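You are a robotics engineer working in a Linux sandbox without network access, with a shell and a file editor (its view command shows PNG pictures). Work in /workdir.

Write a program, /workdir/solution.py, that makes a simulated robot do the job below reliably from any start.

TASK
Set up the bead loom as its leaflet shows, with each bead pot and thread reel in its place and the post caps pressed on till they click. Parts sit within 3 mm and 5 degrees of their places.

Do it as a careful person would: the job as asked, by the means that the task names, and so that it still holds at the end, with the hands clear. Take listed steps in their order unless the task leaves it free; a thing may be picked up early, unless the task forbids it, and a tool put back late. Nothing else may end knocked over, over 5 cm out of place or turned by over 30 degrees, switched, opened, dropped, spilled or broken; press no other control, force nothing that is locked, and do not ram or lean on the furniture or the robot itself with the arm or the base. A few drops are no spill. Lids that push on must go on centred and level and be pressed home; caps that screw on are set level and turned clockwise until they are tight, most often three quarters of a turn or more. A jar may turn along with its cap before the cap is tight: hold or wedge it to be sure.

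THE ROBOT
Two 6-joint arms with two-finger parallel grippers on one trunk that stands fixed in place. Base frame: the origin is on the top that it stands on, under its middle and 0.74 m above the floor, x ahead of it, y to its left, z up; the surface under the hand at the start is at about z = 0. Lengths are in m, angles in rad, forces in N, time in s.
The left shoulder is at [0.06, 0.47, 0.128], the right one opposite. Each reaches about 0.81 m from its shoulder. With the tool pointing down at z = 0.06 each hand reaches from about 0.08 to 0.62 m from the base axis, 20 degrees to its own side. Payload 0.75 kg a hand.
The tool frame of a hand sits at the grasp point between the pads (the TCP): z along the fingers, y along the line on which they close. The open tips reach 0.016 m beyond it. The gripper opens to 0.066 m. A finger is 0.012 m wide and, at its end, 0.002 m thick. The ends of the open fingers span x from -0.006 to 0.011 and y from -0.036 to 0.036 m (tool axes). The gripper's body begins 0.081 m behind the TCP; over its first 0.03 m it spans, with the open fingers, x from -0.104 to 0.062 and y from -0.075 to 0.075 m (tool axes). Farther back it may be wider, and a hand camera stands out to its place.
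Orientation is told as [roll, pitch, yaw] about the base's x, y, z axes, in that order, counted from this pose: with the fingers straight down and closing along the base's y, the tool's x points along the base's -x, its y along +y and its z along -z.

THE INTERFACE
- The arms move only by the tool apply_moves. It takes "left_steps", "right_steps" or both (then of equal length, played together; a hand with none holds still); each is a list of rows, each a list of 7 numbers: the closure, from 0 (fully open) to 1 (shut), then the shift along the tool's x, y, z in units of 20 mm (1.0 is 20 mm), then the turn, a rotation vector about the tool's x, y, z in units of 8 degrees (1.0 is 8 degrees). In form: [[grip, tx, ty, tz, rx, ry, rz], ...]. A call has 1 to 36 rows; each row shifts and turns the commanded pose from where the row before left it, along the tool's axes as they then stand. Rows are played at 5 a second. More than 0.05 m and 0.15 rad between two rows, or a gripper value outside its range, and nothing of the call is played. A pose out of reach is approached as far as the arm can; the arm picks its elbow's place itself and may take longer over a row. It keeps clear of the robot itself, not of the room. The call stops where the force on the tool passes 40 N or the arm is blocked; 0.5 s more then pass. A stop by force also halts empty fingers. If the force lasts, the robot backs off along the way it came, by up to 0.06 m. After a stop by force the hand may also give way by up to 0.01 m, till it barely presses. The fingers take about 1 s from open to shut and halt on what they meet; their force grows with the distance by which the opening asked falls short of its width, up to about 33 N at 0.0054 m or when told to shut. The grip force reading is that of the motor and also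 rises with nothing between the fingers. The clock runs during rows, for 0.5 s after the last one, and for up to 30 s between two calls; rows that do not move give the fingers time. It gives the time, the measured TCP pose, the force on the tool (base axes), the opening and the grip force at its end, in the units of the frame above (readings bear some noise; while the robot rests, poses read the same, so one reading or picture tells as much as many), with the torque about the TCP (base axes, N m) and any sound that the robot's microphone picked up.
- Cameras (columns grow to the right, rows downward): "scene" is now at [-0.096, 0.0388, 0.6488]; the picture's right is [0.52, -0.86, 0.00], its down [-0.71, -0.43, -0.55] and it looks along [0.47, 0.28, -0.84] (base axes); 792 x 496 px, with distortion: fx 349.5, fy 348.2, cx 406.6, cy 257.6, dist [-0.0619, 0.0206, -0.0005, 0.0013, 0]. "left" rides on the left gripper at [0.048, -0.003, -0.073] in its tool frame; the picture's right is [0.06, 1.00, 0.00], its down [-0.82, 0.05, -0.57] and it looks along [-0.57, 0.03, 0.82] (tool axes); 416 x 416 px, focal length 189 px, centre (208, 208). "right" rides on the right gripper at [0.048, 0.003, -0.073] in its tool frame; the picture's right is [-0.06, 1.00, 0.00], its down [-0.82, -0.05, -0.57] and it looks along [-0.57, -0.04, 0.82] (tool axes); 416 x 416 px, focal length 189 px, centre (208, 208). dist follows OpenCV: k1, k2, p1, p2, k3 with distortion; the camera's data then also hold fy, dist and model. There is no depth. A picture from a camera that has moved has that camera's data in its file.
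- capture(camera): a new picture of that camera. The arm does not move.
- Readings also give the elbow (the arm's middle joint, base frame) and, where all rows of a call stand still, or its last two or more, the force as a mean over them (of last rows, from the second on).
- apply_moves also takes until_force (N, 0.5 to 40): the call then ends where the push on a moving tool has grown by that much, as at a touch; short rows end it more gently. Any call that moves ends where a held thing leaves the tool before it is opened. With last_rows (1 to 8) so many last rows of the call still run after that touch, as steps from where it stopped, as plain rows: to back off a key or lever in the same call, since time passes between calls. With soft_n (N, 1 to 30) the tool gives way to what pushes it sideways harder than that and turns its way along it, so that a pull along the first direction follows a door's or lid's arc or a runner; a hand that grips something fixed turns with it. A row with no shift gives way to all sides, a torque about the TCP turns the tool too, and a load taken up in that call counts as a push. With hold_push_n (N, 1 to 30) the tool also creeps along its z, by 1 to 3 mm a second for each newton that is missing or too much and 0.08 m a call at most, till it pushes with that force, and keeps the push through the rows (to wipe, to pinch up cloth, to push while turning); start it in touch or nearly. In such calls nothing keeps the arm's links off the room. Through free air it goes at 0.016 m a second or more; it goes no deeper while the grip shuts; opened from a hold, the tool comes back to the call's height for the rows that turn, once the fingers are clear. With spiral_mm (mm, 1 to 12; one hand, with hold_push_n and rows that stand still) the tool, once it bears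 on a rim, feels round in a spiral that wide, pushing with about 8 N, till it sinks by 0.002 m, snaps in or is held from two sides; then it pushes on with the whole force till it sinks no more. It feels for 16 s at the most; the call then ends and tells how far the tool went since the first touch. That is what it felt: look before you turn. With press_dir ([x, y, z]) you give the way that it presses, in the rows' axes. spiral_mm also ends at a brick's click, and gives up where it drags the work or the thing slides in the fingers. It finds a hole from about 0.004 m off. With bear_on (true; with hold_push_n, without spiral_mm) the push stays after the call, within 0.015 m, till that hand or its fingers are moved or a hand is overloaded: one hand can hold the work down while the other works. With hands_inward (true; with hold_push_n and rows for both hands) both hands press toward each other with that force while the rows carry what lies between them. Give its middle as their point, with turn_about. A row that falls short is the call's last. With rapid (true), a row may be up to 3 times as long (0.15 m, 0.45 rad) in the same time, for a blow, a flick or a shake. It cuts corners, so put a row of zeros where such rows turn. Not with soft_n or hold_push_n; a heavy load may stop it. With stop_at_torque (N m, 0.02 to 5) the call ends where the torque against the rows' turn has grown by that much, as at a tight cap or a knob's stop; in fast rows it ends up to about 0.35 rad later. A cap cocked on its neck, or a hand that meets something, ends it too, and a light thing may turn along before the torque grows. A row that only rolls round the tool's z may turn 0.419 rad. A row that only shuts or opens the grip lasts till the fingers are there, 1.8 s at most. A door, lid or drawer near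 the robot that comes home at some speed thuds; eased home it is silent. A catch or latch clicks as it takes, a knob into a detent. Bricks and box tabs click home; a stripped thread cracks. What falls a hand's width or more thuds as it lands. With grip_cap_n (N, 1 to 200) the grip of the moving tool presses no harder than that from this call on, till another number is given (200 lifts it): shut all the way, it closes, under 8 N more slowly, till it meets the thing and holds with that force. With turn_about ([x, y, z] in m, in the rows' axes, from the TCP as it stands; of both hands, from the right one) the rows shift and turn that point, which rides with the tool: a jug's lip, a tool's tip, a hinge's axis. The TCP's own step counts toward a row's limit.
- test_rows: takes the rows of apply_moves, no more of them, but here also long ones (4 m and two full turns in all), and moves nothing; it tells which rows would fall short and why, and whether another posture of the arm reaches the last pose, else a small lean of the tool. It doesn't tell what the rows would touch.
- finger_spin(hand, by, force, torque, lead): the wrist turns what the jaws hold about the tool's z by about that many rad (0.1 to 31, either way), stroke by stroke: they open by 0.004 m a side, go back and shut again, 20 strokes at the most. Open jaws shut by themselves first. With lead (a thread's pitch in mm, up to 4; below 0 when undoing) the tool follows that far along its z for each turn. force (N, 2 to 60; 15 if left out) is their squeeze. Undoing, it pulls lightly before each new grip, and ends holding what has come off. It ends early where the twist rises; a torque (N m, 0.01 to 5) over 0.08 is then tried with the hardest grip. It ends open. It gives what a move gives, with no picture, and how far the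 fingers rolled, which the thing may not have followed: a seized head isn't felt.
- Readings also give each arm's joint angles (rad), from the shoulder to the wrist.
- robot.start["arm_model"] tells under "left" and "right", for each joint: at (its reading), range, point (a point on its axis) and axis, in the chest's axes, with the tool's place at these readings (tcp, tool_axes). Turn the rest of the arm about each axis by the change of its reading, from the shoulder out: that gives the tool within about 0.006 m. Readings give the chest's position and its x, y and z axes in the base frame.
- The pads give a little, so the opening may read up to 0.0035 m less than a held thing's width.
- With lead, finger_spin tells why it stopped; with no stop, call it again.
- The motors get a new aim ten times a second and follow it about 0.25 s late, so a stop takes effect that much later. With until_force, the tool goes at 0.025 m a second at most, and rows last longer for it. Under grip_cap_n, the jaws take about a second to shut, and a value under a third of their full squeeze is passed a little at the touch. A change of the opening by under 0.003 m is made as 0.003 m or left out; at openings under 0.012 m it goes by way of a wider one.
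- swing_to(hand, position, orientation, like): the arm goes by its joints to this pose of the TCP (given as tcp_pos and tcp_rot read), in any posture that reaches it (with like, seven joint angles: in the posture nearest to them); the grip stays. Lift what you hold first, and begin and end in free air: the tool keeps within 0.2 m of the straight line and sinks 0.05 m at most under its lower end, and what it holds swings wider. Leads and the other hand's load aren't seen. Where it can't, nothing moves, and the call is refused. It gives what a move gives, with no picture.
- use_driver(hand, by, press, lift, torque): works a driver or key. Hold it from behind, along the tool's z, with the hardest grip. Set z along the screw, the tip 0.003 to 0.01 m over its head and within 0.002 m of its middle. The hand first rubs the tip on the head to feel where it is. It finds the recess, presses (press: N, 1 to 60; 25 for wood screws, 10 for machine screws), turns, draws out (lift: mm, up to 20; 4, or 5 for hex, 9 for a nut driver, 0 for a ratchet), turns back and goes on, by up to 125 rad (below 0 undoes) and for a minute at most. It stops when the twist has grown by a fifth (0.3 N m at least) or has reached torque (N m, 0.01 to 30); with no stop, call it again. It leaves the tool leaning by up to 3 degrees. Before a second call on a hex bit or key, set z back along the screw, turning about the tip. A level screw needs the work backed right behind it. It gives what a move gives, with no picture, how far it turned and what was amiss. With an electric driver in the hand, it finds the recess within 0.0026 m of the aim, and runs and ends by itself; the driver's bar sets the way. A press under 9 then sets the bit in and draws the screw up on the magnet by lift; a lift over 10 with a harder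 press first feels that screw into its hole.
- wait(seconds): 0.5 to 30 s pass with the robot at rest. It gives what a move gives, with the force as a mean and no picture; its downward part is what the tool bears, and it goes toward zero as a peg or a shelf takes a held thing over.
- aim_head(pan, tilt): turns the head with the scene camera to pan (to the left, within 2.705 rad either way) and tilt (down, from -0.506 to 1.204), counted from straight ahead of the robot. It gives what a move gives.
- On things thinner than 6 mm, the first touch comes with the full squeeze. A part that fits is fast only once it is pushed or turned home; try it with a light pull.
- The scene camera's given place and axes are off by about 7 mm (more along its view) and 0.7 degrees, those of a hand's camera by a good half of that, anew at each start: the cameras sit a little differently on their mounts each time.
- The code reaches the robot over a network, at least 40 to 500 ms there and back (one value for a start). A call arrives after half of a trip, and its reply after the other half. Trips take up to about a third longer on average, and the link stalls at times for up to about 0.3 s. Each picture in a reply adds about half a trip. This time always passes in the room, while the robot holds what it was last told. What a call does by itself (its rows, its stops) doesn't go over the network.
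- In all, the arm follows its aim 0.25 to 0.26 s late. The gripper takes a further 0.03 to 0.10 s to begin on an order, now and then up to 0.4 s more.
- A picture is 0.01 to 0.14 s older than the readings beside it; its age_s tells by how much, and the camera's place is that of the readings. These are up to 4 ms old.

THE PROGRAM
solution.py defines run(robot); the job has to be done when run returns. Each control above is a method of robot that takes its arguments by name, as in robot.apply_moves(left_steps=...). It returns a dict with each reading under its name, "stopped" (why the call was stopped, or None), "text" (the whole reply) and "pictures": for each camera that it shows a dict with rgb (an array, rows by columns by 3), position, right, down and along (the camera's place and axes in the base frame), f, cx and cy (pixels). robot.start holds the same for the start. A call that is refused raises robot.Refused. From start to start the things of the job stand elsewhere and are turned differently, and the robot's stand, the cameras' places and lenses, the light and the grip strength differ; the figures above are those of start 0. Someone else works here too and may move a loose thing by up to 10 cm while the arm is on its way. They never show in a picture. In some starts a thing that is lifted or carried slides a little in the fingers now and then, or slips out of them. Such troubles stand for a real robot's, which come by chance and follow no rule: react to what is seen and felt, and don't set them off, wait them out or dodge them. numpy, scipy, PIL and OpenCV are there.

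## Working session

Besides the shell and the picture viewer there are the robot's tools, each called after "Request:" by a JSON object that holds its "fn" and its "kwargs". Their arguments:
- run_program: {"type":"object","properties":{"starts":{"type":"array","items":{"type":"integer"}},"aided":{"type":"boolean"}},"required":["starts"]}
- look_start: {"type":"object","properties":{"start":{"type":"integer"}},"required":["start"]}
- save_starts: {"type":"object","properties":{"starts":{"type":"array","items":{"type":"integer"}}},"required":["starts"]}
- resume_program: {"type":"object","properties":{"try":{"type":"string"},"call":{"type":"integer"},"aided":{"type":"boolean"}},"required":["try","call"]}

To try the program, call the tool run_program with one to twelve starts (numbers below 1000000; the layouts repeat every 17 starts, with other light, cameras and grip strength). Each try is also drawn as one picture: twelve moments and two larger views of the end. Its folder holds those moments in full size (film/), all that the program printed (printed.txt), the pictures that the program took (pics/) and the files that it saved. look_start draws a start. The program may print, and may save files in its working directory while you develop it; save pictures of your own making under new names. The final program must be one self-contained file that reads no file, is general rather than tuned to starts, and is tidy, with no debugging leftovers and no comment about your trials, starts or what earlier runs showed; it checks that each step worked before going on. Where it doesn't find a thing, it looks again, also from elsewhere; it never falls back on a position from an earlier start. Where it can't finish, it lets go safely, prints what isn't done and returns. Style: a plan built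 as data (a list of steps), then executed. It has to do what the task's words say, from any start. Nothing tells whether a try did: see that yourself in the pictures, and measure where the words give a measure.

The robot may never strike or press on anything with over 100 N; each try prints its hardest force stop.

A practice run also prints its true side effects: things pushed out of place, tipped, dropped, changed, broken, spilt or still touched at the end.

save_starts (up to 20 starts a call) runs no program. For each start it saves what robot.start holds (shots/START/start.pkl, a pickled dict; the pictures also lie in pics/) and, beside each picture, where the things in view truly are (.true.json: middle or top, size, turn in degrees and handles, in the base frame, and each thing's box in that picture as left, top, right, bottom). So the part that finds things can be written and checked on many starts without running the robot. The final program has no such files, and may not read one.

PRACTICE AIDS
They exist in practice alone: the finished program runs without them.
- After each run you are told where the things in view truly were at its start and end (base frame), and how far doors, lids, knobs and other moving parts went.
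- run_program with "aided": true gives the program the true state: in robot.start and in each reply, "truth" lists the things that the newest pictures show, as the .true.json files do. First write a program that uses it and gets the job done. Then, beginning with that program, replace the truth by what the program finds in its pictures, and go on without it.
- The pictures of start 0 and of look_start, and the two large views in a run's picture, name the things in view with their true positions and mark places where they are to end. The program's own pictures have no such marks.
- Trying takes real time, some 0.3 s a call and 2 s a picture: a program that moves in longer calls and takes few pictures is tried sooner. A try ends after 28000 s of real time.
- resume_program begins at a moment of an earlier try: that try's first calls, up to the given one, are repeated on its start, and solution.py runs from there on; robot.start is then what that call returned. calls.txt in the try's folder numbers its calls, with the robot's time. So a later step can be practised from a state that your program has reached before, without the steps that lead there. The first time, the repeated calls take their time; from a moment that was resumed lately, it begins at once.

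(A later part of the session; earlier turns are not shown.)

```bash
cd /workdir && cat src/c_vision.py src/d_finder.py
```

```text
# ---------------------------------------------------------------- pictures

TO_TONES = np.array([[0.3, 0.5, 0.2], [1, -1, 0], [0, 1, -1]], np.float32)   # brightness, redness, yellowness
TONE_SPREAD = np.array([0.30, 0.07, 0.11])
DARK_FLOOR = 12.0
PAINT_NAMES = list(PAINTS)
PAINT_TONES = np.array([PAINTS[name][:3] for name in PAINT_NAMES])


class View:
    """A picture with its camera's pose (x right, y down, z along) and the steps in tone at each pixel."""

    def __init__(self, picture, pose=None):
        self.rgb = np.asarray(picture["rgb"])
        self.size = np.array(self.rgb.shape[1::-1])
        self.focal = np.array([picture["f"], picture.get("fy", picture["f"])])
        self.centre = np.array([picture["cx"], picture["cy"]]) - 0.5
        self.dist = np.asarray(picture["dist"], float) if picture.get("dist") is not None else None
        axes = Rotation.from_matrix(np.c_[picture["right"], picture["down"], picture["along"]]).as_matrix()
        self.told_pose = frame(axes, picture["position"])
        self.pose = self.told_pose if pose is None else pose
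        self.hidden = np.zeros(self.rgb.shape[:2], np.uint8)
        self._steps = {}

    def steps(self, blur):
        """Gradients along x and y, scaled so that an edge gives its full step in log tone."""
        if blur not in self._steps:
            image = self.rgb.astype(np.float32)
            sharp = cv2.GaussianBlur(image, (0, 0), blur)
            scale = 2.5 * np.hypot(blur, 0.9) / (cv2.GaussianBlur(image, (0, 0), 2.0 + blur) + DARK_FLOOR)
            self._steps[blur] = [cv2.transform(cv2.Scharr(sharp, cv2.CV_32F, *way, scale=1 / 32) * scale.astype(np.float32),
                                               TO_TONES) for way in ((1, 0), (0, 1))]
        return self._steps[blur]

    def light(self):
        """A factor that turns the steps back into steps in light; in log tone an edge lies too far to its dark side."""
        image = self.rgb.astype(np.float32) @ TO_TONES[0]
        return (cv2.GaussianBlur(image, (0, 0), 2.6) + DARK_FLOOR) * np.sqrt(cv2.GaussianBlur(image, (0, 0), 0.6) + 3)

    def pixels(self, local):
        """Pixels of points that are given in the camera's axes."""
        flat = local[..., :2] / np.maximum(local[..., 2:], 1e-3)
        if self.dist is not None:
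            k1, k2, p1, p2, _ = self.dist
            x, y = flat[..., 0], flat[..., 1]
            r2 = np.minimum(x * x + y * y, 4.0)
            gain = 1 + k1 * r2 + k2 * r2 * r2
            flat = np.stack([x * gain + 2 * p1 * x * y + p2 * (r2 + 2 * x * x),
                             y * gain + p1 * (r2 + 2 * y * y) + 2 * p2 * x * y], -1)
        return flat * self.focal + self.centre

    def project(self, points):
        return self.pixels(carry(inverse(self.pose), points))

    def rays(self, pixels):
        pixels = np.asarray(pixels, float).reshape(-1, 2)
        local = np.c_[(pixels - self.centre) / self.focal, np.ones(len(pixels))]
        if self.dist is not None:
            for _ in range(6):
                local[:, :2] += (pixels - self.pixels(local)) / self.focal
        return local @ self.pose[:3, :3].T / np.linalg.norm(local, axis=1)[:, None]

    def on_level(self, pixels, z):
        rays, eye = self.rays(pixels), self.pose[:3, 3]
        return eye + rays * ((z - eye[2]) / np.minimum(rays[:, 2], -1e-3))[:, None]

    def shows(self, pixels, border=3):
        inside = ((pixels > border) & (pixels < self.size - 1 - border)).all(-1)
        column, row = np.moveaxis(np.clip(np.rint(pixels), 0, self.size - 1).astype(int), -1, 0)
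        return inside & (self.hidden[row, column] == 0)


@dataclass(eq=False)
class Body:
    kind: Kind
    pose: np.ndarray
    askew: bool = False     # it doesn't sit as it should, and its pose is only roughly known

    @property
    def solids(self):
        return self.kind.solids

    @property
    def at(self):
        return self.pose[:3, 3]

    @property
    def rise(self):
        """How far it reaches above and below its middle."""
        return np.abs(self.pose[2, :3]) @ self.kind.half


def cast_rays(view, rays, bodies):
    """For each ray: how far it goes, and the normal, the paint and the number of the body that it meets."""
    eye = view.pose[:3, 3]
    down = rays[:, 2] < -1e-3
    reach = np.where(down, -eye[2] / np.where(down, rays[:, 2], -1), 9.0) + 0.004
    normal = np.tile(UP, (len(rays), 1))
    paint, owner = np.full(len(rays), PAINT_NAMES.index("table")), np.full(len(rays), -1)
    for number, body in enumerate(bodies):
        origin, local = carry(inverse(body.pose), eye), rays @ body.pose[:3, :3]
        for solid in body.solids:
            towards = solid.middle - origin
            near = np.flatnonzero(towards @ towards - (local @ towards) ** 2 < solid.radius ** 2)
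            if len(near):
                distance, face = solid.cast(origin, local[near])
                first = distance < reach[near]
                near = near[first]
                reach[near], normal[near] = distance[first], face[first] @ body.pose[:3, :3].T
                paint[near], owner[near] = PAINT_NAMES.index(solid.paint), number
    return reach, normal, paint, owner


class Outline:
    """Points on the edges of some bodies that a view should show, with the step in tone to expect at each."""

    def __init__(self, view, bodies, others=(), spacing=3.0):
        points, normals, owners = [], [], []
        for number, body in enumerate(bodies):
            to_camera = inverse(view.pose) @ body.pose
            eye = inverse(to_camera)[:3, 3]
            ends = np.vstack([solid.edges(eye) for solid in body.solids])
            local = carry(to_camera, ends)
            depth = np.maximum(local[:, :, 2].mean(1), 0.04)
            span = np.minimum(np.linalg.norm(np.diff(view.pixels(local), axis=1)[:, 0], axis=1),
                              2 * view.focal[0] * np.linalg.norm(ends[:, 1] - ends[:, 0], axis=1) / depth)
            count = np.diff(np.floor(np.r_[0, np.cumsum(span)] / spacing)).astype(int)
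            edge = np.repeat(np.arange(len(ends)), count)
            share = (np.arange(len(edge)) - np.repeat(np.cumsum(count) - count, count) + 0.5) / count[edge]
            along = ends[edge, 1] - ends[edge, 0]
            spots = ends[edge, 0] + share[:, None] * along
            local = carry(to_camera, spots)
            pixels = view.pixels(local)
            way = view.pixels(carry(to_camera, spots + 1e-3 * along)) - pixels
            keep = (local[:, 2] > 0.02) & view.shows(pixels)
            points.append(spots[keep])
            normals.append(way[keep, ::-1] * [1, -1] / np.linalg.norm(way[keep], axis=1)[:, None])
            owners.append(np.full(keep.sum(), number))
        self.view, self.bodies = view, bodies
        self.points, self.normals, self.owners = np.vstack(points), np.vstack(normals), np.concatenate(owners)
        self._keep_visible([*bodies, *others])

    def _keep_visible(self, scene):
        view, n = self.view, len(self.points)
        pixels = self.pixels(view.pose, [body.pose for body in self.bodies])
        world = self.in_frame(np.eye(4), [body.pose for body in self.bodies])
        distance = np.linalg.norm(world - view.pose[:3, 3], axis=1)
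        offsets = np.array([-0.12, 0.12, -1.6, 1.6])[:, None, None]
        reach, normal, paint, owner = cast_rays(view, view.rays(pixels + offsets * self.normals), scene)
        reach, normal, paint, owner = reach.reshape(4, n), normal.reshape(4, n, 3), paint.reshape(4, n), owner.reshape(4, n)
        slack = 0.0012 + 0.006 * distance
        here = (np.abs(reach[:2] - distance) < slack) & (owner[:2] == self.owners)
        covered = (reach[:2] < distance - slack).any(0)
        step = PAINT_TONES[paint[1]] - PAINT_TONES[paint[0]]
        contrast = np.linalg.norm(step / TONE_SPREAD, axis=1)
        self.plain = contrast < 0.8
        folded = ((normal[0] * normal[1]).sum(1) < 0.7) | ~here.all(0)
        clear = (paint[2:] == paint[:2]).all(0)
        self.strength = np.where(self.plain, 0.35, np.clip(contrast / 3, 0.35, 1)) * np.where(clear, 1, 0.4)
        self.detector = np.where(self.plain[:, None], [1 / 0.3, 0, 0],
                                 step / TONE_SPREAD ** 2 / np.maximum(contrast, 0.1)[:, None] ** 2)
        self.paints = paint[:2].T
        self.select(here.any(0) & ~covered & (~self.plain | (folded & clear)))

    def select(self, keep):
        for name in ("points", "normals", "owners", "plain", "strength", "detector", "paints"):
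            setattr(self, name, getattr(self, name)[keep])

    def in_frame(self, outer, poses):
        local = np.empty_like(self.points)
        back = inverse(outer)
        for number, pose in enumerate(poses):
            mine = self.owners == number
            local[mine] = carry(back @ pose, self.points[mine])
        return local

    def pixels(self, camera, poses):
        return self.view.pixels(self.in_frame(camera, poses))

    def response(self, pixels, blur):
        """How much the picture at pixels[i, j] looks like edge point i; about 1 for a full match."""
        grid = pixels.astype(np.float32)
        along_x, along_y = (cv2.remap(steps, grid, None, cv2.INTER_LINEAR) for steps in self.view.steps(blur))
        value = (np.einsum("ijk,ik->ij", along_x, (self.detector * self.normals[:, :1]).astype(np.float32))
                 + np.einsum("ijk,ik->ij", along_y, (self.detector * self.normals[:, 1:]).astype(np.float32)))
        return np.where(self.plain[:, None], np.abs(value), value)

    def match(self, pixels, reach):
        """Each point's offset along its normal to the likeliest edge nearby, and how good that edge is."""
        offsets = np.arange(-np.ceil(2 * reach) - 2, np.ceil(2 * reach) + 2.5) / 2
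        grid = np.float32(pixels[:, None] + offsets[:, None] * self.normals[:, None])
        profile, points = self.response(grid, 0.6), np.arange(len(pixels))
        middle = profile[:, 2:-2]
        peak = (middle >= profile[:, 1:-3]) & (middle > profile[:, 3:-1]) & (middle > 0.15)
        best = np.where(peak, np.minimum(middle, 1.0) * np.exp(-0.5 * (offsets[2:-2] / (0.8 * reach)) ** 2), 0).argmax(1)
        quality = np.where(peak, np.clip(middle / 0.5, 0, 1), 0)[points, best]
        profile *= cv2.remap(self.view.light, grid, None, cv2.INTER_LINEAR)
        before, top, after = (profile[points, best + step] for step in (0, 2, 4))
        offset = offsets[best + 2] + np.clip(0.5 * (before - after) / np.minimum(before - 2 * top + after, -1e-6), -0.9, 0.9)
        return np.where(quality > 0, offset, 0), quality


@dataclass
class Fit:
    values: np.ndarray      # the fitted unknowns
    spread: np.ndarray      # their covariance
    support: np.ndarray     # for each body, the share of its outline that the picture bears out
    seen: np.ndarray        # for each body, how much outline is in view


def place_all(view, bodies, model, values):
    view.pose, poses = model(values)
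    for body, pose in zip(bodies, poses):
        body.pose = pose


def search(view, bodies, others, model, trials, blur, spacing=4.0):
    """Scores rows of trial values, all near the first one, by how well the bodies' outlines meet edges."""
    place_all(view, bodies, model, trials[0])
    outline = Outline(view, bodies, others, spacing)
    if len(outline.points) < 6:
        return np.zeros(len(trials))
    start = outline.in_frame(*model(trials[0]))
    slopes = np.stack([(outline.in_frame(*model(trials[0] + step)) - start) / 1e-4
                       for step in np.eye(trials.shape[1]) * 1e-4], 1).astype(np.float32)
    scores = []
    for moves in np.array_split(trials - trials[0], 1 + len(trials) * len(start) // 100000):
        local = start[:, None].astype(np.float32) + moves.astype(np.float32) @ slopes
        scores.append(outline.strength @ np.clip(outline.response(view.pixels(local), blur), -0.2, 0.7))
    return np.concatenate(scores) / (0.7 * outline.strength.sum())


def refine(view, bodies, others, model, values, prior, reaches=(5, 3, 2, 1.5), mean=None, trust=1.0):
    """Fits the unknowns of `model` (values -> camera pose, body poses) to the edges; `prior` is their covariance."""
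    values, spacing = np.array(values, float), 2.5
    mean = np.zeros(len(values)) if mean is None else mean
    firmness = np.linalg.inv(np.diag(np.square(prior)) if np.ndim(prior) == 1 else prior)
    system = firmness
    for reach in reaches:
        place_all(view, bodies, model, values)
        outline = Outline(view, bodies, others, spacing)
        if len(outline.points) < 4:
            return Fit(values, np.linalg.inv(firmness), np.zeros(len(bodies)), np.zeros(len(bodies)))
        pixels = outline.pixels(*model(values))
        offset, quality = outline.match(pixels, reach)
        slope = np.stack([((outline.pixels(*model(values + step)) - pixels) * outline.normals).sum(1) / 1e-5
                          for step in np.eye(len(values)) * 1e-5], 1)
        change = np.zeros(len(values))
        for scale in (reach, reach / 2, reach / 3, reach / 3):
            weight = trust * outline.strength * quality / (1 + ((offset - slope @ change) / scale) ** 2) ** 2
            system = firmness + slope.T * weight @ slope
            change = np.linalg.solve(system, slope.T * weight @ offset - firmness @ (values - mean))
        values += change
    place_all(view, bodies, model, values)
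    borne = outline.strength * quality * (np.abs(offset - slope @ change) < 1.0)
    seen = np.bincount(outline.owners, outline.strength, len(bodies))
    return Fit(values, np.linalg.inv(system), np.bincount(outline.owners, borne, len(bodies)) / np.maximum(seen, 1e-6),
               seen * spacing)


def locate(view, bodies, others, model, prior, trust=1.0):
    """Like refine, but first searches, from coarse to fine, as far as the prior lets the outline stray."""
    prior = np.diag(np.square(prior)) if np.ndim(prior) == 1 else prior
    root, values = np.linalg.cholesky(prior), np.zeros(len(prior))
    place_all(view, bodies, model, values)
    outline = Outline(view, bodies, others, 6.0)
    if len(outline.points) < len(prior):
        return refine(view, bodies, others, model, values, prior, trust=trust)
    pixels = outline.pixels(*model(values))
    slope = np.stack([(outline.pixels(*model(1e-3 * way)) - pixels).ravel() / 1e-3 for way in root.T], 1)
    _, sizes, ways = np.linalg.svd(slope / np.sqrt(len(pixels)), full_matrices=False)
    reach, per_pixel = 2.7 * sizes, ways @ root.T / np.maximum(sizes, 1e-6)[:, None]
    while reach.max() > 3.5:
        step = 2.0
        while np.prod(2 * np.round(reach / step) + 1) > 5000:
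            step *= 1.1
        moves = lattice(0 * reach, **{f"v{k}": (half, step) for k, half in enumerate(reach)})
        trials = values + moves @ per_pixel
        scores = search(view, bodies, others, model, trials, round(step / 2), max(4.0, step))
        values = trials[(scores - 0.004 * (np.linalg.solve(root, trials.T) ** 2).sum(0)).argmax()]
        reach = np.minimum(reach, 1.2 * step)
    return refine(view, bodies, others, model, values, prior, (4, 3, 2, 1.5), trust=trust)


def lattice(start, **axes):
    """Trial values: `start`, then a grid about it; axes are given as v<index>=(half width, step)."""
    start = np.asarray(start, float)
    ticks = [np.arange(-round(half / step), round(half / step) + 1) * step for half, step in axes.values()]
    grid = np.zeros((int(np.prod([len(t) for t in ticks])), len(start)))
    grid[:, [int(name[1:]) for name in axes]] = np.stack(np.meshgrid(*ticks), -1).reshape(len(grid), -1)
    return np.vstack([start, start + grid])


# ---------------------------------------------------------------- finding things

WORK_AREA = np.array([[-0.08, -0.45], [0.68, 0.68]])


@dataclass(eq=False)
class Sighting(Body):
    colour: float = 0.0
    support: float = 0.0

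    @property
    def merit(self):
        return self.support * np.sqrt(self.colour)


def spun(pose, angle):
    return nudged(pose, np.r_[0, 0, 0, 0, 0, angle])


class Finder:
    """Finds things that lie on a level surface in one view: colours propose places, edges confirm them."""

    def __init__(self, view, known=()):
        self.view, self.known = view, list(known)
        self.tones = np.log(cv2.GaussianBlur(view.rgb.astype(np.float32), (0, 0), 0.7) + DARK_FLOOR) @ TO_TONES.T
        self.tones -= self._table_tones()
        self._maps = {}

    def _table_tones(self):
        """The table's own tone at each pixel, which follows shadows and patches of sun."""
        view, small = self.view, self.tones[2::4, 2::4]
        rows, columns = np.mgrid[2:view.size[1]:4, 2:view.size[0]:4]
        pixels = np.stack([columns, rows], -1).reshape(-1, 2)
        spots = view.on_level(pixels, 0)[:, :2]
        bare = view.shows(pixels, 0) & ((spots > WORK_AREA[0]) & (spots < WORK_AREA[1])).all(1)
        bare &= cast_rays(view, view.rays(pixels), self.known)[3] < 0
        bare = bare.reshape(rows.shape) & (small[..., 1] + small[..., 2] > 0.05)
        local = np.median(small[bare] if bare.sum() > 50 else small.reshape(-1, 3), 0) + np.zeros_like(small)
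        for spread, blur in (((0.5, 0.06, 0.08), 10), ((0.3, 0.04, 0.05), 5), ((0.2, 0.03, 0.04), 3)):
            weight = (bare * np.exp(-0.5 * (((small - local) / spread) ** 2).sum(2)))[..., None].astype(np.float32)
            total = cv2.GaussianBlur(weight, (0, 0), blur)[..., None] + 0.01
            local = (cv2.GaussianBlur(small * weight, (0, 0), blur) + 0.01 * local) / total
        return cv2.resize(local, tuple(view.size.tolist()))

    def paint_map(self, paint):
        """How much each pixel looks like a paint, from 0 to 1; what is out of sight counts as 0.3."""
        if paint not in self._maps:
            like = 0
            for *tone, red, yellow in (PAINTS[paint], *GLARE.get(paint, ())):
                off = (self.tones - np.float32(tone)) / np.float32([0.33, red, yellow])
                off[..., 0] = np.maximum(-off[..., 0], 2 * off[..., 0]) if paint == "table" else np.maximum(-0.65 * off[..., 0], off[..., 0])
                like = np.maximum(like, np.exp(-0.5 * np.maximum((off * off).sum(2) - 1.5, 0)))
            if paint not in ("table", "pine"):
                like *= like / (like + self.paint_map("table") + 1e-6)
            like[self.view.hidden > 0] = 0.3
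            self._maps[paint] = like
        return self._maps[paint]

    def likeness(self, paint, pixels):
        """The paint's map at a table of pixels."""
        return np.vstack([cv2.remap(self.paint_map(paint), rows, None, cv2.INTER_NEAREST, borderValue=0.3)
                          for rows in np.array_split(pixels.astype(np.float32), 1 + len(pixels) // 30000)])

    def colour_match(self, body, places):
        """How well the colours on and around the body would suit it with its middle at each of the places nearby."""
        view, eye, half = self.view, self.view.pose[:3, 3], body.kind.half
        step = max(half.min() / 2.6, length(half) / 16)
        ticks = np.arange(-length(half) - 2 * step, length(half) + 2.5 * step, step)
        sheet = body.at + np.stack(np.meshgrid(ticks, ticks), -1).reshape(-1, 2) @ np.linalg.svd((body.at - eye)[None])[2][1:]
        _, _, paints, owner = cast_rays(view, unit(sheet - eye), [body])
        hit = (owner == 0).reshape(len(ticks), -1).astype(np.uint8)
        around = (cv2.dilate(hit, np.ones((5, 5))) > cv2.dilate(hit, cv2.getStructuringElement(cv2.MORPH_CROSS, (3, 3)))).ravel()
        offsets, middles = np.float32(view.project(sheet) - view.project(body.at)), np.float32(view.project(places))
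        scale = np.float32((body.at - eye) @ view.pose[:3, 2] / ((places - eye) @ view.pose[:3, 2]))

        def mean(paint, marks):
            marks = offsets[marks][::1 + marks.sum() // 40]
            return self.likeness(PAINT_NAMES[paint], middles[:, None] + scale[:, None, None] * marks).mean(1)
        shown, counts = np.unique(paints[owner == 0], return_counts=True)
        if not len(shown) or not around.any():
            return np.zeros(len(places))
        inside = counts ** 0.7 @ [mean(paint, (paints == paint) & (owner == 0)) for paint in shown] / (counts ** 0.7).sum()
        return inside * (1 - 0.7 * mean(shown[counts.argmax()], around))

    def confirm(self, kind, pose, shift, swing, others=()):
        """The best fit of the kind's outline within about `shift` and `swing` of the pose."""
        view, body = self.view, Sighting(kind, pose)
        camera, others = view.pose, [*self.known, *others]
        pixel, radius = length(pose[:3, 3] - camera[:3, 3]) / view.focal[0], length(kind.half)

        def model(values):
            return camera, [nudged(pose, np.r_[values[:2], 0, 0, 0, values[2]])]
        values, step = np.zeros(3), max(1.5 * pixel, shift / 6)
        for reach, angle in ((shift, swing), (step, step / radius))[:1 + (step > 2.5 * pixel)]:
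            step = max(1.5 * pixel, reach / 6)
            trials = lattice(values, v0=(reach, step), v1=(reach, step), v2=(min(angle, swing), step / radius))
            values = trials[search(view, [body], others, model, trials, round(max(step / pixel / 1.5, 1))).argmax()]
        fit = refine(view, [body], others, model, values, [0.02, 0.02, 0.3 if swing else 1e-4], (3, 2, 1.5), values)
        if fit.seen[0] > 15:
            body.support, body.colour = fit.support[0], self.colour_match(body, body.at[None])[0]
        return body

    def settle(self, sighting):
        """Fits a sighting again with its height free too, which takes up the error in the camera's height."""
        camera, pose = self.view.pose, sighting.pose
        fit = locate(self.view, [sighting], self.known, lambda values: (camera, [nudged(pose, np.r_[values[:3], 0, 0, values[3]])]),
                     [0.003, 0.003, 0.004, 1e-4 if sighting.kind.round and lean_of(pose) < 0.1 else 0.06], 0.3)
        sighting.support = fit.support[0] * (fit.seen[0] > 25)
        return sighting

    def _places(self, kind, rest, level, step, near, within):
        """Places on a grid, in view, where the picture has one of the kind's main colours."""
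        view, height = self.view, kind.standing(0, 0, 0, rest)[2, 3]
        spots = np.mgrid[WORK_AREA[0, 0]:WORK_AREA[1, 0]:step, WORK_AREA[0, 1]:WORK_AREA[1, 1]:step].reshape(2, -1).T
        places = np.c_[spots, np.full(len(spots), level + height)]
        keep = view.shows(view.project(places)) & ((places - view.pose[:3, 3]) @ view.pose[:3, 2] > 0.03)
        places = places[keep if near is None else keep & (np.linalg.norm(spots - near[:2], axis=1) < within)]
        if not len(places):
            return places
        pixels = view.project(places[:, None] + np.vstack([np.eye(3), -np.eye(3)]) * [2 * step, 2 * step, 0.7 * height])
        return places[np.max([self.likeness(solid.paint, pixels).max(1) for solid in kind.solids[:2]], 0) > 0.35]

    def find(self, kind, most, rest=np.eye(3), near=None, within=0.0, level=0.0, yaws=None):
        """Sightings of the kind from up to `most` proposals, the best first."""
        half, stands = np.abs(rest[:2]) @ kind.half, abs(rest[2, 2]) > 0.9
        period = 0 if kind.round and stands else kind.period if stands else 2 * np.pi
        swing = 0.7 * half.min() / length(half) if period else 0
        turns = np.arange(0, period, np.pi / 2 if half.max() < 1.3 * half.min() else np.pi) if period and not yaws else [0]
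        yaws = yaws or (np.linspace(0, period, int(np.ceil(period / swing)), endpoint=False) if period else [0.0])
        places = self._places(kind, rest, level, min(0.4 * half.min(), 0.012), near, within)
        rays = unit(places - self.view.pose[:3, 3])
        tiles = np.floor(rays[:, :2] / 0.2) @ [100, 1]
        scores = np.zeros((len(places), len(yaws)))
        for tile, (number, yaw) in itertools.product(np.unique(tiles), enumerate(yaws)):
            mine = places[tiles == tile]
            scores[tiles == tile, number] = self.colour_match(Body(kind, kind.standing(*mine[:, :2].mean(0), yaw, rest, level)), mine)
        found = []
        while len(found) < most and len(places) and scores.max() > 0.28:
            best, number = np.unravel_index(scores.argmax(), scores.shape)
            pose = kind.standing(*places[best, :2], yaws[number], rest, level)
            found.append(max((self.confirm(kind, spun(pose, angle), 0.8 * half.min(), 0.7 * swing) for angle in turns),
                             key=lambda sighting: sighting.merit))
            scores[np.linalg.norm(places - places[best], axis=1) < 1.2 * half.min()] = 0
            if found[-1].merit > 0.6:
                scores[(np.abs(carry(inverse(found[-1].pose), places)) < kind.half + half.min()).all(1)] = 0
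                scores[cast_rays(self.view, rays, found[-1:])[3] == 0] = 0
        return sorted(found, key=lambda sighting: -sighting.merit)

    def find_leaflets(self):
        """Sightings of leaflets, the best first; they may reach far out of the picture."""
        found = [self.confirm(LEAFLET, rough.pose @ upright(0, along), 0.06, 0.05)
                 for rough in self.find(LEAFLET, 5, yaws=[-0.15, 0, 0.15]) for along in np.linspace(-0.2, 0.2, 5)]
        return sorted((leaflet for leaflet in found if leaflet.support > 0.24), key=lambda leaflet: -leaflet.support)

    def find_loom(self):
        """The loom's base, wherever it lies: its look from above proposes poses."""
        cell, (low, high) = 0.0025, WORK_AREA
        grid = np.moveaxis(np.mgrid[low[0] - 0.1:high[0]:cell, low[1]:high[1] + 0.1:cell], 0, -1)
        pixels = self.view.project(np.dstack([grid, np.full(grid.shape[:2], 2 * LOOM.half[2])])).astype(np.float32)
        grey = np.log(self.view.rgb.astype(np.float32) + DARK_FLOOR) @ TO_TONES[0]

        def detail(image):
            return np.clip(cv2.GaussianBlur(image, (0, 0), 1) - cv2.GaussianBlur(image, (0, 0), 4), -0.2, 0.2)
        above = detail(cv2.remap(grey, pixels, None, cv2.INTER_LINEAR, borderMode=cv2.BORDER_REPLICATE))
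        proposals = []
        for yaw in np.radians(np.arange(0, 360, 3)):
            look = np.zeros((161, 161), np.float32)
            for prism in (prism for solid in LOOM.solids for prism in (solid, *solid.hollows)):
                corners = np.int32(16 * (80 + carry(upright(0, 0, 0, yaw), prism.corners)[:, 1::-1] / cell))
                cv2.fillConvexPoly(look, cv2.convexHull(corners), PAINTS[prism.paint or "pine"][0], shift=4)
            _, score, _, (column, row) = cv2.minMaxLoc(cv2.matchTemplate(above, detail(look), cv2.TM_CCORR))
            proposals.append((score, LOOM.standing(*grid[row + 80, column + 80], yaw)))
        proposals.sort(key=lambda proposal: -proposal[0])
        return max((self.confirm(LOOM, spun(pose, angle), 0.008, 0.04) for _, pose in proposals[:3] for angle in (0, np.pi)),
                   key=lambda sighting: sighting.support)
```

```bash
cd /workdir && cat src/e_arm.py src/f_room.py
```

```text
# ---------------------------------------------------------------- the robot

SIDES = ("left", "right")
TOOL_DOWN = np.diag([-1.0, 1.0, -1.0])
WIDEST = 0.066
NEAREST_WALL = 0.58     # the y that the room's left wall is taken to have until it has been seen
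BIAS_STEP = np.array([0.003, 0.003, 0.004, 0.01, 0.01, 0.01])
ROW_SHIFT, ROW_TURN, ROWS_A_CALL = 0.02, np.radians(8), 36


class Setback(Exception):
    """Something did not go as planned; the step may be tried again."""


def about_y(angle):
    return turn([0, angle, 0])


def about_z(angle):
    return turn([0, 0, angle])


class Chain:
    """An arm's kinematics. Its angles: waist, upper arm (from upright), elbow's bend, forearm roll, wrist pitch, tool roll."""
    WAIST_INWARD, WAIST_OUTWARD = 1.3, 0.6

    def __init__(self, start, side):
        model = start["arm_model"][side]
        points = np.array([*model["point"], model["tcp"]])[[1, 3, 5, 7]]
        self.shoulder = points[0] + start["chest position"]
        self.upper, self.fore, self.hand = np.linalg.norm(np.diff(points, axis=0), axis=1)
        waist = sorted(np.sign(self.shoulder[1]) * np.array([-self.WAIST_INWARD, self.WAIST_OUTWARD]))
        self.limits = np.array([waist, (-1.2, 1.33), (0.42, 2.75), (-1.4, 1.4), (0.25, 2.1), (-2.93, 2.93)])

    def angles(self, pose):
        x, y, z = pose[:3, 3] - self.hand * pose[:3, 2] - self.shoulder
        cosine = (x * x + y * y + z * z - self.upper ** 2 - self.fore ** 2) / (2 * self.upper * self.fore)
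        waist, bend = math.atan2(y, x), math.acos(max(-1.0, min(1.0, cosine)))
        upper = math.atan2(math.hypot(x, y), z) - math.atan2(self.fore * math.sin(bend), self.upper + self.fore * math.cos(bend))
        wrist = (about_z(waist) @ about_y(upper + bend)).T @ pose[:3, :3]
        return np.array([waist, upper, bend, math.atan2(wrist[1, 2], wrist[0, 2]),
                         math.acos(max(-1.0, min(1.0, wrist[2, 2]))), math.atan2(wrist[2, 1], -wrist[2, 0])])

    def joints(self, angles):
        """The places of the shoulder, the elbow and the wrist, and the tool's pose."""
        waist, upper, bend, roll, pitch, spin = angles
        forearm = about_z(waist) @ about_y(upper + bend)
        elbow = self.shoulder + self.upper * (about_z(waist) @ about_y(upper))[:, 2]
        wrist = elbow + self.fore * forearm[:, 2]
        tool = forearm @ about_z(roll) @ about_y(pitch) @ about_z(spin)
        return self.shoulder, elbow, wrist, frame(tool, wrist + self.hand * tool[:, 2])

    def pose(self, angles):
        return self.joints(angles)[3]

    def leftmost(self, angles):
        """The greatest y that the wrist or the upper arm comes to; the latter runs 0.2 rad behind the line to the elbow."""
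        waist, upper, bend = angles[:3]
        corner = self.upper * math.sin(upper - 0.2) * math.sin(waist) + 0.068 * math.cos(waist) + 0.015 * abs(math.sin(waist))
        wrist = (self.upper * math.sin(upper) + self.fore * math.sin(upper + bend)) * math.sin(waist) + 0.05
        return self.shoulder[1] + max(corner, wrist)


class Calibration:
    """A Kalman filter over what the readings leave unknown: joint offsets, flex, camera mounts and the loom's pose."""
    ARM = {"offsets": [0.025] * 5 + [0.05], "mount": [0.004] * 3 + [0.005] * 3, "flex": [0.0007] * 3 + [0.003] * 3}

    def __init__(self):
        spreads = {(side, name): spread for side in SIDES for name, spread in self.ARM.items()}
        spreads.update(scene=[0.005, 0.005, 0.01, 0.009, 0.009, 0.009], loom=[0.02, 0.02, 0.05])
        ends = np.cumsum([len(spread) for spread in spreads.values()])
        self.slots = {name: slice(end - len(spread), end) for (name, spread), end in zip(spreads.items(), ends)}
        self.first = np.concatenate(list(spreads.values())) ** 2
        self.state, self.spread = np.zeros(len(self.first)), np.diag(self.first)

    def __getitem__(self, name):
        return self.state[self.slots[name]]

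    @property
    def belief(self):
        return self.state.copy(), self.spread.copy()

    @belief.setter
    def belief(self, belief):
        self.state, self.spread = (part.copy() for part in belief)

    def loom_pose(self):
        return LOOM.standing(*self["loom"])

    def fade(self, name, kept):
        """Keeps only a share of what is known of some unknowns."""
        slot = self.slots[name]
        self.spread[slot] *= kept
        self.spread[:, slot] *= kept
        self.spread[slot, slot] += np.diag(self.first[slot]) * (1 - kept ** 2)
        if name != "loom":
            self.state[slot] *= kept

    def loosen(self, name, spreads):
        """Allows for a change in some unknowns."""
        self.spread[self.slots[name], self.slots[name]] += np.diag(np.square(spreads))

    def learn(self, view, bodies, others, predict):
        """Takes a view in, and tells how much of the bodies' outline it bears out.

        `predict` gives the camera's pose and that of the first body, which carries the rest."""
        state, (camera, pose) = self.state, predict()
        slopes = []
        for step in np.eye(len(state)) * 1e-5:
            self.state = state + step
            slopes.append(np.r_[difference(predict()[0], camera), difference(predict()[1], pose)] / 1e-5)
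        slope = np.array(slopes).T
        prior = slope @ self.spread @ slope.T + np.eye(12) * 1e-10
        riders = [inverse(bodies[0].pose) @ body.pose for body in bodies]

        def model(values):
            return nudged(camera, values[:6]), [nudged(pose, values[6:]) @ rider for rider in riders]
        fit = locate(view, bodies, others, model, prior, trust=0.15)
        gain = self.spread @ slope.T @ np.linalg.inv(prior)
        spread = self.spread - gain @ (prior - fit.spread) @ gain.T
        self.belief = state + gain @ fit.values, (spread + spread.T) / 2
        return fit.support @ fit.seen / max(fit.seen.sum(), 100)


class Arm:
    """Moves one arm and looks through its camera, in true poses as far as the calibration knows them."""

    def __init__(self, robot, side, calibration):
        self.robot, self.side, self.calibration = robot, side, calibration
        self.chain, self.reply = Chain(robot.start, side), robot.start
        self.aim, self.wish, self.aim_known = self.reading, self.reading, False     # as commanded, and as meant to be read
        self.heading, self.closure = np.zeros(6), 0.0
        self.told_mount = inverse(self.reading) @ View(robot.start["pictures"][side]).told_pose
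        self.bias, self.sounds, self.wall = np.zeros(6), [], NEAREST_WALL

    @property
    def reading(self):
        rotation = Rotation.from_euler("xyz", self.reply[self.side + "_tcp_rot"]).as_matrix()
        return frame(rotation @ TOOL_DOWN, self.reply[self.side + "_tcp_pos"])

    @property
    def width(self):
        return self.reply[self.side + "_width"]

    @property
    def force(self):
        return self.reply[self.side + "_contact_force"]

    @property
    def pose(self):
        return self.true_of(self.reading)

    @property
    def target(self):
        return self.true_of(self.wish)

    @property
    def mount(self):
        return nudged(self.told_mount, self.calibration[self.side, "mount"])

    def true_of(self, reading):
        pose = self.chain.pose(self.chain.angles(reading) + self.calibration[self.side, "offsets"])
        return nudged(pose, self.calibration[self.side, "flex"])

    def reading_for(self, pose):
        angles = self.chain.angles(nudged(pose, -self.calibration[self.side, "flex"]))
        return self.chain.pose(angles - self.calibration[self.side, "offsets"])

    def margin(self, pose):
        """How far the joints stay from their limits at the pose; below zero where it is out of reach."""
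        angles, limits = self.chain.angles(pose), self.chain.limits
        read = angles - self.calibration[self.side, "offsets"]
        return min((read - limits[:, 0]).min(), (limits[:, 1] - read).min(), 6 * (self.wall - self.chain.leftmost(angles)))

    def _take(self, reply):
        self.reply = reply
        self.sounds += [str(reply["heard"])] if reply.get("heard") else []
        short = any("out of reach" in name for name in reply)
        if short or reply["stopped"]:
            self._lose_aim()
        return "out of reach" if short else reply["stopped"]

    def _lose_aim(self):
        self.aim, self.wish, self.aim_known = self.reading, self.reading, False

    def _play(self, aims, may_stop=False, **options):
        rows = []
        for aim in aims:
            start, step = self.aim, difference(aim, self.aim)
            count = int(np.ceil(max(length(step[:3]) / 0.048, length(step[3:]) / 0.145, 1e-6)))
            for number in range(count):
                after = nudged(start, step * (number + 1) / count)
                row, self.aim = inverse(self.aim) @ after, after
                rows.append([float(value) for value in (self.closure, *row[:3, 3] / ROW_SHIFT, *turn_vector(row[:3, :3]) / ROW_TURN)])
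            self.calibration.fade((self.side, "flex"), np.exp(-length(step[:3]) / 0.4 - length(step[3:]) / 2.8))
        for first in range(0, len(rows), ROWS_A_CALL):
            trouble = self._take(self.robot.apply_moves(**{self.side + "_steps": rows[first:first + ROWS_A_CALL]}, **options))
            if trouble and not may_stop:
                raise Setback(f"the {self.side} arm stopped: {trouble}")
            if trouble:
                return

    def _aim_for(self, wish):
        """The command that makes up for the shoulder's and the elbow's sag, which is greater when they lift."""
        angles = self.chain.angles(wish)
        self.heading, self.wish = np.clip(self.heading + (angles - self.chain.angles(self.wish)) / 0.003, -1, 1), wish
        lever, lifting = np.sin(angles[1]), (1 - self.heading) / 2
        return self.chain.pose(angles - [0, 0.002 + 0.007 * lever + (0.025 + 0.009 * lever) * lifting[1], 0.016 * lifting[2] - 0.003, 0, 0, 0])

    def follow(self, *legs, **options):
        """Goes straight from pose to pose; a leg is a pose and the length of its rows."""
        aims = []
        for pose, pace in legs:
            start, step = self.wish, difference(self.reading_for(pose), self.wish)
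            count = int(np.ceil(max(length(step[:3]) / pace, length(step[3:]) / 0.14, 1e-6)))
            aims += [self._aim_for(nudged(start, step * (number + 1) / count)) for number in range(count)]
        self._play(aims, **options)

    def creep(self, *stages):
        """Goes slowly through the poses; after each, it aims off by as much as the joints have lagged."""
        for pose in stages:
            self.follow((nudged(pose, self.bias), 0.0035))
            log("  creep", mm(difference(self.pose, pose)), "bias", mm(self.bias))  #D
            if self.pose[2, 3] > pose[2, 3] + 0.007:
                raise Setback(f"the {self.side} hand has come down on something")
            self.bias = self.bias + 0.8 * np.clip(difference(pose, self.pose), -BIAS_STEP, BIAS_STEP)

    def press(self, newtons, way, rows=6, **options):
        """Pushes along `way` with a held force."""
        self._play([self.aim] * rows, may_stop=True, hold_push_n=newtons,
                   press_dir=[float(value) for value in self.pose[:3, :3].T @ way], **options)
        self._lose_aim()

    def touch(self, way, newtons):
        """Goes along `way` till the push has grown by so much, and gives way again."""
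        self._play([shifted(self.aim, way * share) for share in np.linspace(0, 1, 1 + int(np.ceil(length(way) / 0.002)))[1:]],
                   may_stop=True, until_force=newtons)
        self._lose_aim()

    def anchor(self):
        """In free air, gives the arm an absolute command where the last one isn't known."""
        self.bias = np.zeros(6)
        if not self.aim_known:
            self._lose_aim()
            angles = Rotation.from_matrix(self.aim[:3, :3] @ TOOL_DOWN).as_euler("xyz")
            try:
                self.aim_known = True
                self._take(self.robot.swing_to(hand=self.side, position=self.aim[:3, 3].tolist(), orientation=angles.tolist(),
                                               like=list(self.reply[self.side + "_joint angles"])))
            except self.robot.Refused:
                self.aim_known = False

    def set_opening(self, opening):
        """The opening that the next rows ask for."""
        self.closure = float(np.clip(1 - opening / WIDEST, 0, 1))

    def grip(self, opening):
        self.set_opening(opening)
        self._play([self.aim] * 2, may_stop=True)

    def look(self, picture=None):
        """A view from the hand, with the fingers masked, and a function that tells the tool's pose in it."""
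        view = View(picture or self.robot.capture(camera=self.side)["pictures"][self.side])
        reading = view.told_pose @ inverse(self.told_mount)
        view.pose = self.mount
        for side, finger in zip(BOTH, fingers(self.width)):
            root = (np.array([[29, 5.5, -48], [29, 65, -48], [29, 5.5, -64], [-26, 7, -54], [-26, 7, -72]]) * MM
                    + [0, self.width / 2, 0]) * [1, side, 1]
            mask = np.zeros_like(view.hidden)
            for corners in (np.vstack([finger.corners, root[3:]]), root):
                cv2.fillConvexPoly(mask, cv2.convexHull(np.int32(view.project(corners))), 1)
            view.hidden |= np.maximum.accumulate(mask[:, ::side], 1)[:, ::side]
        view.hidden = cv2.dilate(view.hidden, np.ones((5, 5), np.uint8))
        view.pose = self.true_of(reading) @ self.mount
        return view, lambda: self.true_of(reading)

    def learn_mount(self, picture):
        """Finds where the camera sits on the hand from the fingers' outline."""
        view, place = View(picture), upright(0, 0, 1)
        view.hidden[235:] = 1
        hand = Body(Kind("fingers", (0, 0, 0), fingers(self.width)), place)
        before = self.calibration.belief
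        if self.calibration.learn(view, [hand], [], lambda: (place @ self.mount, place)) < 0.4:
            self.calibration.belief = before


# ---------------------------------------------------------------- what stands in the way

CARRY_HEIGHT = 0.125
TOUCH_COST = 30.0       # of a hold in which the hand would touch something


@functools.lru_cache(maxsize=None)
def hand_points(opening_mm):
    """Points on the gripper in the tool frame, and the extra room that each should be given."""
    points = []
    for side, finger in zip(BOTH, fingers(opening_mm * MM)):
        corners = finger.corners.reshape(2, 4, 3)
        rim = np.concatenate([corners, (corners + np.roll(corners, 1, 1)) / 2], 1)
        points += [rim[0] * share + rim[1] * (1 - share) for share in np.linspace(0, 1, 8)]
        points.append(np.array([(x, side * (opening_mm / 2 + y), -55) for x in (-25, 0, 29) for y in (6, 22, 40)]) * MM)
    count = sum(map(len, points))
    points.append(np.array([(x, y, -81) for x in np.linspace(-104, 62, 11) for y in np.linspace(-75, 75, 11)]) * MM)
    points.append(np.array([(x, y, z) for x, z in ((35, -70), (66, -64), (75, -85)) for y in (-22, 0, 22)]) * MM)
    points.append(np.array([(x, y, z) for x in (-104, -20, 62) for y in (-75, 0, 75) for z in (-115, -150)]) * MM)
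    points = np.vstack(points)
    return points, np.where(np.arange(len(points)) < count, 0, 0.005)


@dataclass
class Block:
    """An obstacle: a box, or an upright cylinder where it is round."""
    pose: np.ndarray
    half: tuple
    round: bool = False

    @staticmethod
    def around(body):
        if body.kind is LEAFLET:
            slope = np.arctan2(*LEAFLET.half[[0, 2]])
            return [Block(body.pose @ frame(about_y(slope)) @ upright(0.02, 0), (0.02, LEAFLET.half[1], length(LEAFLET.half[[0, 2]])))]
        if body.kind.shape in ("loom", "comb", "roller"):
            return [Block(body.pose @ frame(None, solid.middle), np.ptp(solid.corners, axis=0) / 2, bool(solid.hollows))
                    for solid in body.solids]
        return [Block(body.pose, body.kind.half, body.kind.round)]


class Obstacles:
    def __init__(self, blocks):
        self.poses = np.array([block.pose for block in blocks])
        self.halves = np.array([block.half for block in blocks])
        self.round = np.array([block.round for block in blocks])

    def gaps(self, points, extra=0.0):
        """For each obstacle nearby, its distance from the nearest of the points; below zero where they are inside."""
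        middle = points.mean(0)
        near = (np.linalg.norm(self.poses[:, :3, 3] - middle, axis=1) - np.linalg.norm(self.halves, axis=1)
                < np.linalg.norm(points - middle, axis=1).max() + 0.05)
        local = (points - self.poses[near, None, :3, 3]) @ self.poses[near, :3, :3]
        beyond, circular = np.abs(local) - self.halves[near, None], self.round[near]
        beyond[circular, :, 0] = np.linalg.norm(local[circular, :, :2], axis=2) - self.halves[near][circular, :1]
        beyond[circular, :, 1] = -1
        distance = np.linalg.norm(np.maximum(beyond, 0), axis=2) + np.minimum(beyond.max(2), 0)
        return np.r_[(distance - extra).min(1), 0.05]

    def widest_opening(self, tool, width):
        """How far the fingers can open round a part and stay as clear of other things as of the part."""
        def room(opening):
            points, extra = hand_points(round(opening / MM))
            return min(self.gaps(carry(tool, points[extra == 0])).min(), (opening - width) / 2)
        return max(np.arange(WIDEST, width + 0.007, -0.003), key=room, default=WIDEST)

    def crowding(self, tool, opening, floor=0.0):
        """A cost that grows as the hand comes close to things, and steeply where it would touch them."""
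        points, extra = hand_points(round(min(opening, WIDEST) / MM))
        points = carry(tool, points)
        if (points[:, 2] - 1.5 * extra).min() < floor + 0.0015:
            return np.inf
        gaps = self.gaps(points, extra)
        return float(2 * (np.maximum(1 - gaps / 0.014, 0) ** 2).sum() + (TOUCH_COST - 3000 * (gaps[gaps < 0.001] - 0.001)).sum())


def fixed_blocks(arms):
    """The walls, the head's pole and the arms' stands."""
    back, side = WORK_AREA[1, 0], arms[0].wall
    blocks = [Block(upright(back + 0.1, 0, 0.3), (0.1, 1, 0.3)), Block(upright(0.3, side + 0.1, 0.3), (1, 0.1, 0.3)),
              Block(upright(0, 0, 0.01), (0.05, 0.05, 0.01), True), Block(frame(about_y(-0.2)), (0.027, 0.027, 0.5), True)]
    for arm in arms:
        x, y, _ = arm.chain.shoulder
        blocks += [Block(upright(x, y, 0.043), (0.117, 0.117, 0.043), True), Block(upright(x, y, 0.09), (0.075, 0.075, 0.09), True)]
    return blocks


def find_wall(finder):
    """The y at which the table's colour ends to the left, or None where the view doesn't show it."""
    view, lines = finder.view, np.arange(0.5, 0.8, 0.004)
    pixels = view.project(np.array([[(x, y, 0) for x in np.arange(0.18, 0.66, 0.01)] for y in lines]))
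    warmth = cv2.remap(finder.tones[..., 1] + finder.tones[..., 2], np.float32(pixels), None, cv2.INTER_LINEAR)
    shown = view.shows(pixels)
    both = shown[4:] & shown[:-4]
    drops = [np.median(row[marks]) if marks.sum() > 8 else 0 for row, marks in zip(warmth[:-4] - warmth[4:], both)]
    return np.average(lines[2:-2], weights=np.greater(drops, 0.6 * max(drops))) if max(drops) > 0.08 else None


def mask_robot(view, arms):
    """Hides the robot's own links in a view from the head."""
    eye = view.pose[:3, 3]
    links = [((0, 0, 0), (0, 0, 0), 0.052), ((0, 0, 0), (-0.09, 0, 0.45), 0.028)]
    for arm in arms:
        shoulder, elbow, wrist, tool = arm.chain.joints(arm.chain.angles(arm.reading))
        foot, palm = shoulder * [1, 1, 0], tool[:3, 3] - 0.1 * tool[:3, 2]
        links += [(foot, foot, 0.105), (foot, shoulder, 0.07), (shoulder, elbow, 0.045), (elbow, wrist, 0.05),
                  (wrist, palm, 0.05), (palm, palm, 0.11), (palm, tool[:3, 3], 0.05)]
    for start, end, radius in links:
        for middle in np.linspace(start, end, 12):
            if (middle - eye) @ view.pose[:3, 2] > radius + 0.05:
                rim = np.c_[disc(2 * radius, sides=16), np.zeros(16)]
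                rim = np.vstack([rim, rim[:, [0, 2, 1]], rim[:, [2, 0, 1]]]) if middle[2] > 0 else rim
                cv2.fillConvexPoly(view.hidden, cv2.convexHull(np.int32(view.project(middle + rim))), 1)


def unknown_blocks(finder, known, wall):
    """Columns for whatever a view shows on the table besides the known things."""
    view, (low, high) = finder.view, WORK_AREA
    explained = view.hidden.copy()
    for solid, body in ((solid, body) for body in known for solid in body.solids):
        cv2.fillConvexPoly(explained, cv2.convexHull(np.int32(view.project(carry(body.pose, solid.corners)))), 1)
    strange = (finder.paint_map("table") < 0.25) & (cv2.dilate(explained, np.ones((11, 11), np.uint8)) == 0)
    strange = cv2.dilate(cv2.morphologyEx(np.uint8(strange), cv2.MORPH_OPEN, np.ones((2, 2), np.uint8)), np.ones((3, 3), np.uint8))
    spots, levels = np.mgrid[0:high[0] - 0.05:0.005, low[1]:wall - 0.04:0.005].reshape(2, -1).T, np.arange(0, 0.11, 0.005)
    columns = view.project(np.c_[spots, np.zeros(len(spots))][:, None] + np.outer(levels, UP)).astype(np.float32)
    heights = np.concatenate([np.cumprod(cv2.remap(strange, rows, None, cv2.INTER_NEAREST), 1).sum(1) * 0.005
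                              for rows in np.array_split(columns, 4)])
    tallest = {}
    for spot, height in zip(spots[heights > 0.012], heights[heights > 0.012]):
        key = tuple(np.round(spot / 0.015))
        tallest[key] = max(tallest.get(key, 0), height)
    return [Block(upright(x * 0.015, y * 0.015, height / 2), (0.006, 0.006, height / 2)) for (x, y), height in tallest.items()]


# ---------------------------------------------------------------- choosing grips

GRIP_POINT = np.array([0.0025, 0, 0.009])       # where the fingers bear on what they hold, in the tool frame
FINGERTIP = np.array([0.0028, 0, 0.0157])
# For each shape: its width along each axis that the fingers may close along, and the spots where they may bear, the best first,
# as offsets from its middle across that axis and upward; all in mm.
GRIPS = {
    "pot": ({"y": 36}, [(0, 4), (0, 7)]),
    "reel": ({"y": 29}, [(0, 2)]),
    "comb": ({"x": 21.5}, [(0, 7), (-36, 7), (36, 7)]),
    "post": ({"y": 21.5, "x": 25.6}, [(0, 5), (-7, 5), (7, 5)]),
    "roller": ({"x": 20}, [(0, -0.8), (0, 3)]),
    "cap": ({"y": 29.5, "x": 33.5}, [(0, 2.5)]),
    "peg": ({"y": 11, "x": 11}, [(0, 3.5)]),
}
CLOSING = {"y": np.eye(3), "x": about_z(np.pi / 2)}
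LEANS = np.radians([0, 12, -12, 24, -24, 36, -36, 48, -48])
ROLLS = (0.0, 0.22, -0.22, 0.44, -0.44, 0.66, -0.66)


@dataclass
class Grip:
    kind: Kind
    axis: str
    lean: float         # about the closing axis
    spot: int = 0

    @staticmethod
    def all_for(kind):
        widths, spots = GRIPS[kind.shape]
        return [Grip(kind, *choice) for choice in itertools.product(widths, LEANS, range(len(spots)))]

    @property
    def width(self):
        return GRIPS[self.kind.shape][0][self.axis] * MM

    @property
    def place(self):
        across, height = GRIPS[self.kind.shape][1][self.spot]
        return np.array([across, 0, height]) * MM

    @property
    def depth(self):
        """How far the part reaches in between the fingers."""
        return self.kind.half[2] - self.place[2] + (FINGERTIP - GRIP_POINT)[2]

    @property
    def rolls(self):
        """The hand may take a part rolled towards one finger if the part is tall enough to swing into line."""
        return ROLLS if self.depth > 1.2 * self.width else ROLLS[:1]

    def span(self, roll=0.0):
        """The opening that the part takes up."""
        return self.width * np.cos(roll) + self.depth * np.sin(abs(roll))

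    def tool(self, roll=0.0):
        """The tool's pose in the part's frame."""
        rotation, pivot = about_y(self.lean) @ TOOL_DOWN, self.kind.half[2] - self.depth / 2
        straight = frame(rotation, self.place - pivot * UP - rotation @ GRIP_POINT)
        return frame(CLOSING[self.axis] @ turn([roll, 0, 0]), pivot * UP) @ straight


@dataclass
class Load(Grip):
    """The grip on a part that is in the hand, with the part's pose in the tool frame as it was last seen."""
    pose: np.ndarray = None
    askew: bool = False

    def tool(self, roll=0.0):
        return inverse(self.pose)

    def body(self, tool):
        return Body(self.kind, tool @ self.pose)


class Poke(Grip):
    """The shut fingers with their lowest point on the middle of the part's top."""
    width = 0.0

    def tool(self, roll=0.0):
        rotation = about_y(self.lean) @ TOOL_DOWN
        lowest = FINGERTIP - [0.0045 * np.sign(self.lean), 0, 0]
        return frame(rotation, self.kind.half[2] * UP - rotation @ lowest)


@dataclass
class Hold:
    """One way to have a part in the hand at some pose."""
    cost: float
    arm: Arm = None
    grip: Grip = None
    part: np.ndarray = None         # the part's pose, turned into the one of its like poses that the grip refers to
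    roll: float = 0.0

    @property
    def tool(self):
        return self.part @ self.grip.tool(self.roll)


def like_poses(kind, pose):
    """The poses in which the part fills the same space the same way up."""
    if kind.shape == "roller":
        level = upright(*pose[:3, 3], np.arctan2(-pose[0, 1], pose[1, 1]))
        return [level @ frame(about_z(yaw) @ about_y(roll)) for yaw in (0, np.pi) for roll in np.linspace(-0.6, 0.6, 9)]
    return turns_of(pose, np.pi / 10 if kind.round else kind.period)


def turns_of(pose, step):
    return [pose @ frame(about_z(yaw)) for yaw in np.arange(0, 2 * np.pi - 0.01, step)]


def lift_of(body):
    """The way up from where a part is to where it is carried."""
    return max(CARRY_HEIGHT - body.at[2] + body.rise, 0.04) * UP


def backed(tool, height=CARRY_HEIGHT + 0.016):
    """The tool's pose drawn back along the fingers till it is at the height."""
    return shifted(tool, tool[:3, 2] * max(height - tool[2, 3], 0) / tool[2, 2])


def best_hold(arm, grip, poses, obstacles, rolls=ROLLS[:1], failed=()):
    """The cheapest way for the arm to have the grip on a part at one of the poses; it shuns tool poses that have failed."""
    holds = []
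    for roll in rolls:
        local = grip.tool(roll)
        for pose in poses:
            tool = pose @ local
            margin = arm.margin(tool)
            if margin > 0 and tool[2, 2] < -0.4:
                margin = min(margin, arm.margin(shifted(tool, lift_of(Body(grip.kind, pose)))), arm.margin(backed(tool)))
                cost = (1.2 * max(1 - margin / 0.25, 0) ** 2 + np.abs(arm.chain.angles(tool)) @ [0, 0, 0, 0.6, 0, 0.08]
                        + 2 * np.arccos(min(-tool[2, 2], 1)) ** 2 + (2 + 10 * abs(roll)) * (roll != 0) + 1.5 * (grip.spot > 0)
                        + sum(2.0 for other in failed if length(difference(tool, other) * [15, 15, 15, 1, 1, 1]) < 0.4))
                if margin > 0:
                    holds.append(Hold(cost, arm, grip, pose, roll))
    best = Hold(np.inf)
    for hold in sorted(holds, key=lambda hold: hold.cost):
        if hold.cost < best.cost:
            floor = min(hold.part[2, 3] - Body(grip.kind, hold.part).rise, 0) - 0.005 * isinstance(grip, Load)
            hold.cost += obstacles.crowding(hold.tool, grip.span(hold.roll) + 0.012, floor)
            best = min(best, hold, key=lambda hold: hold.cost)
    return best
```

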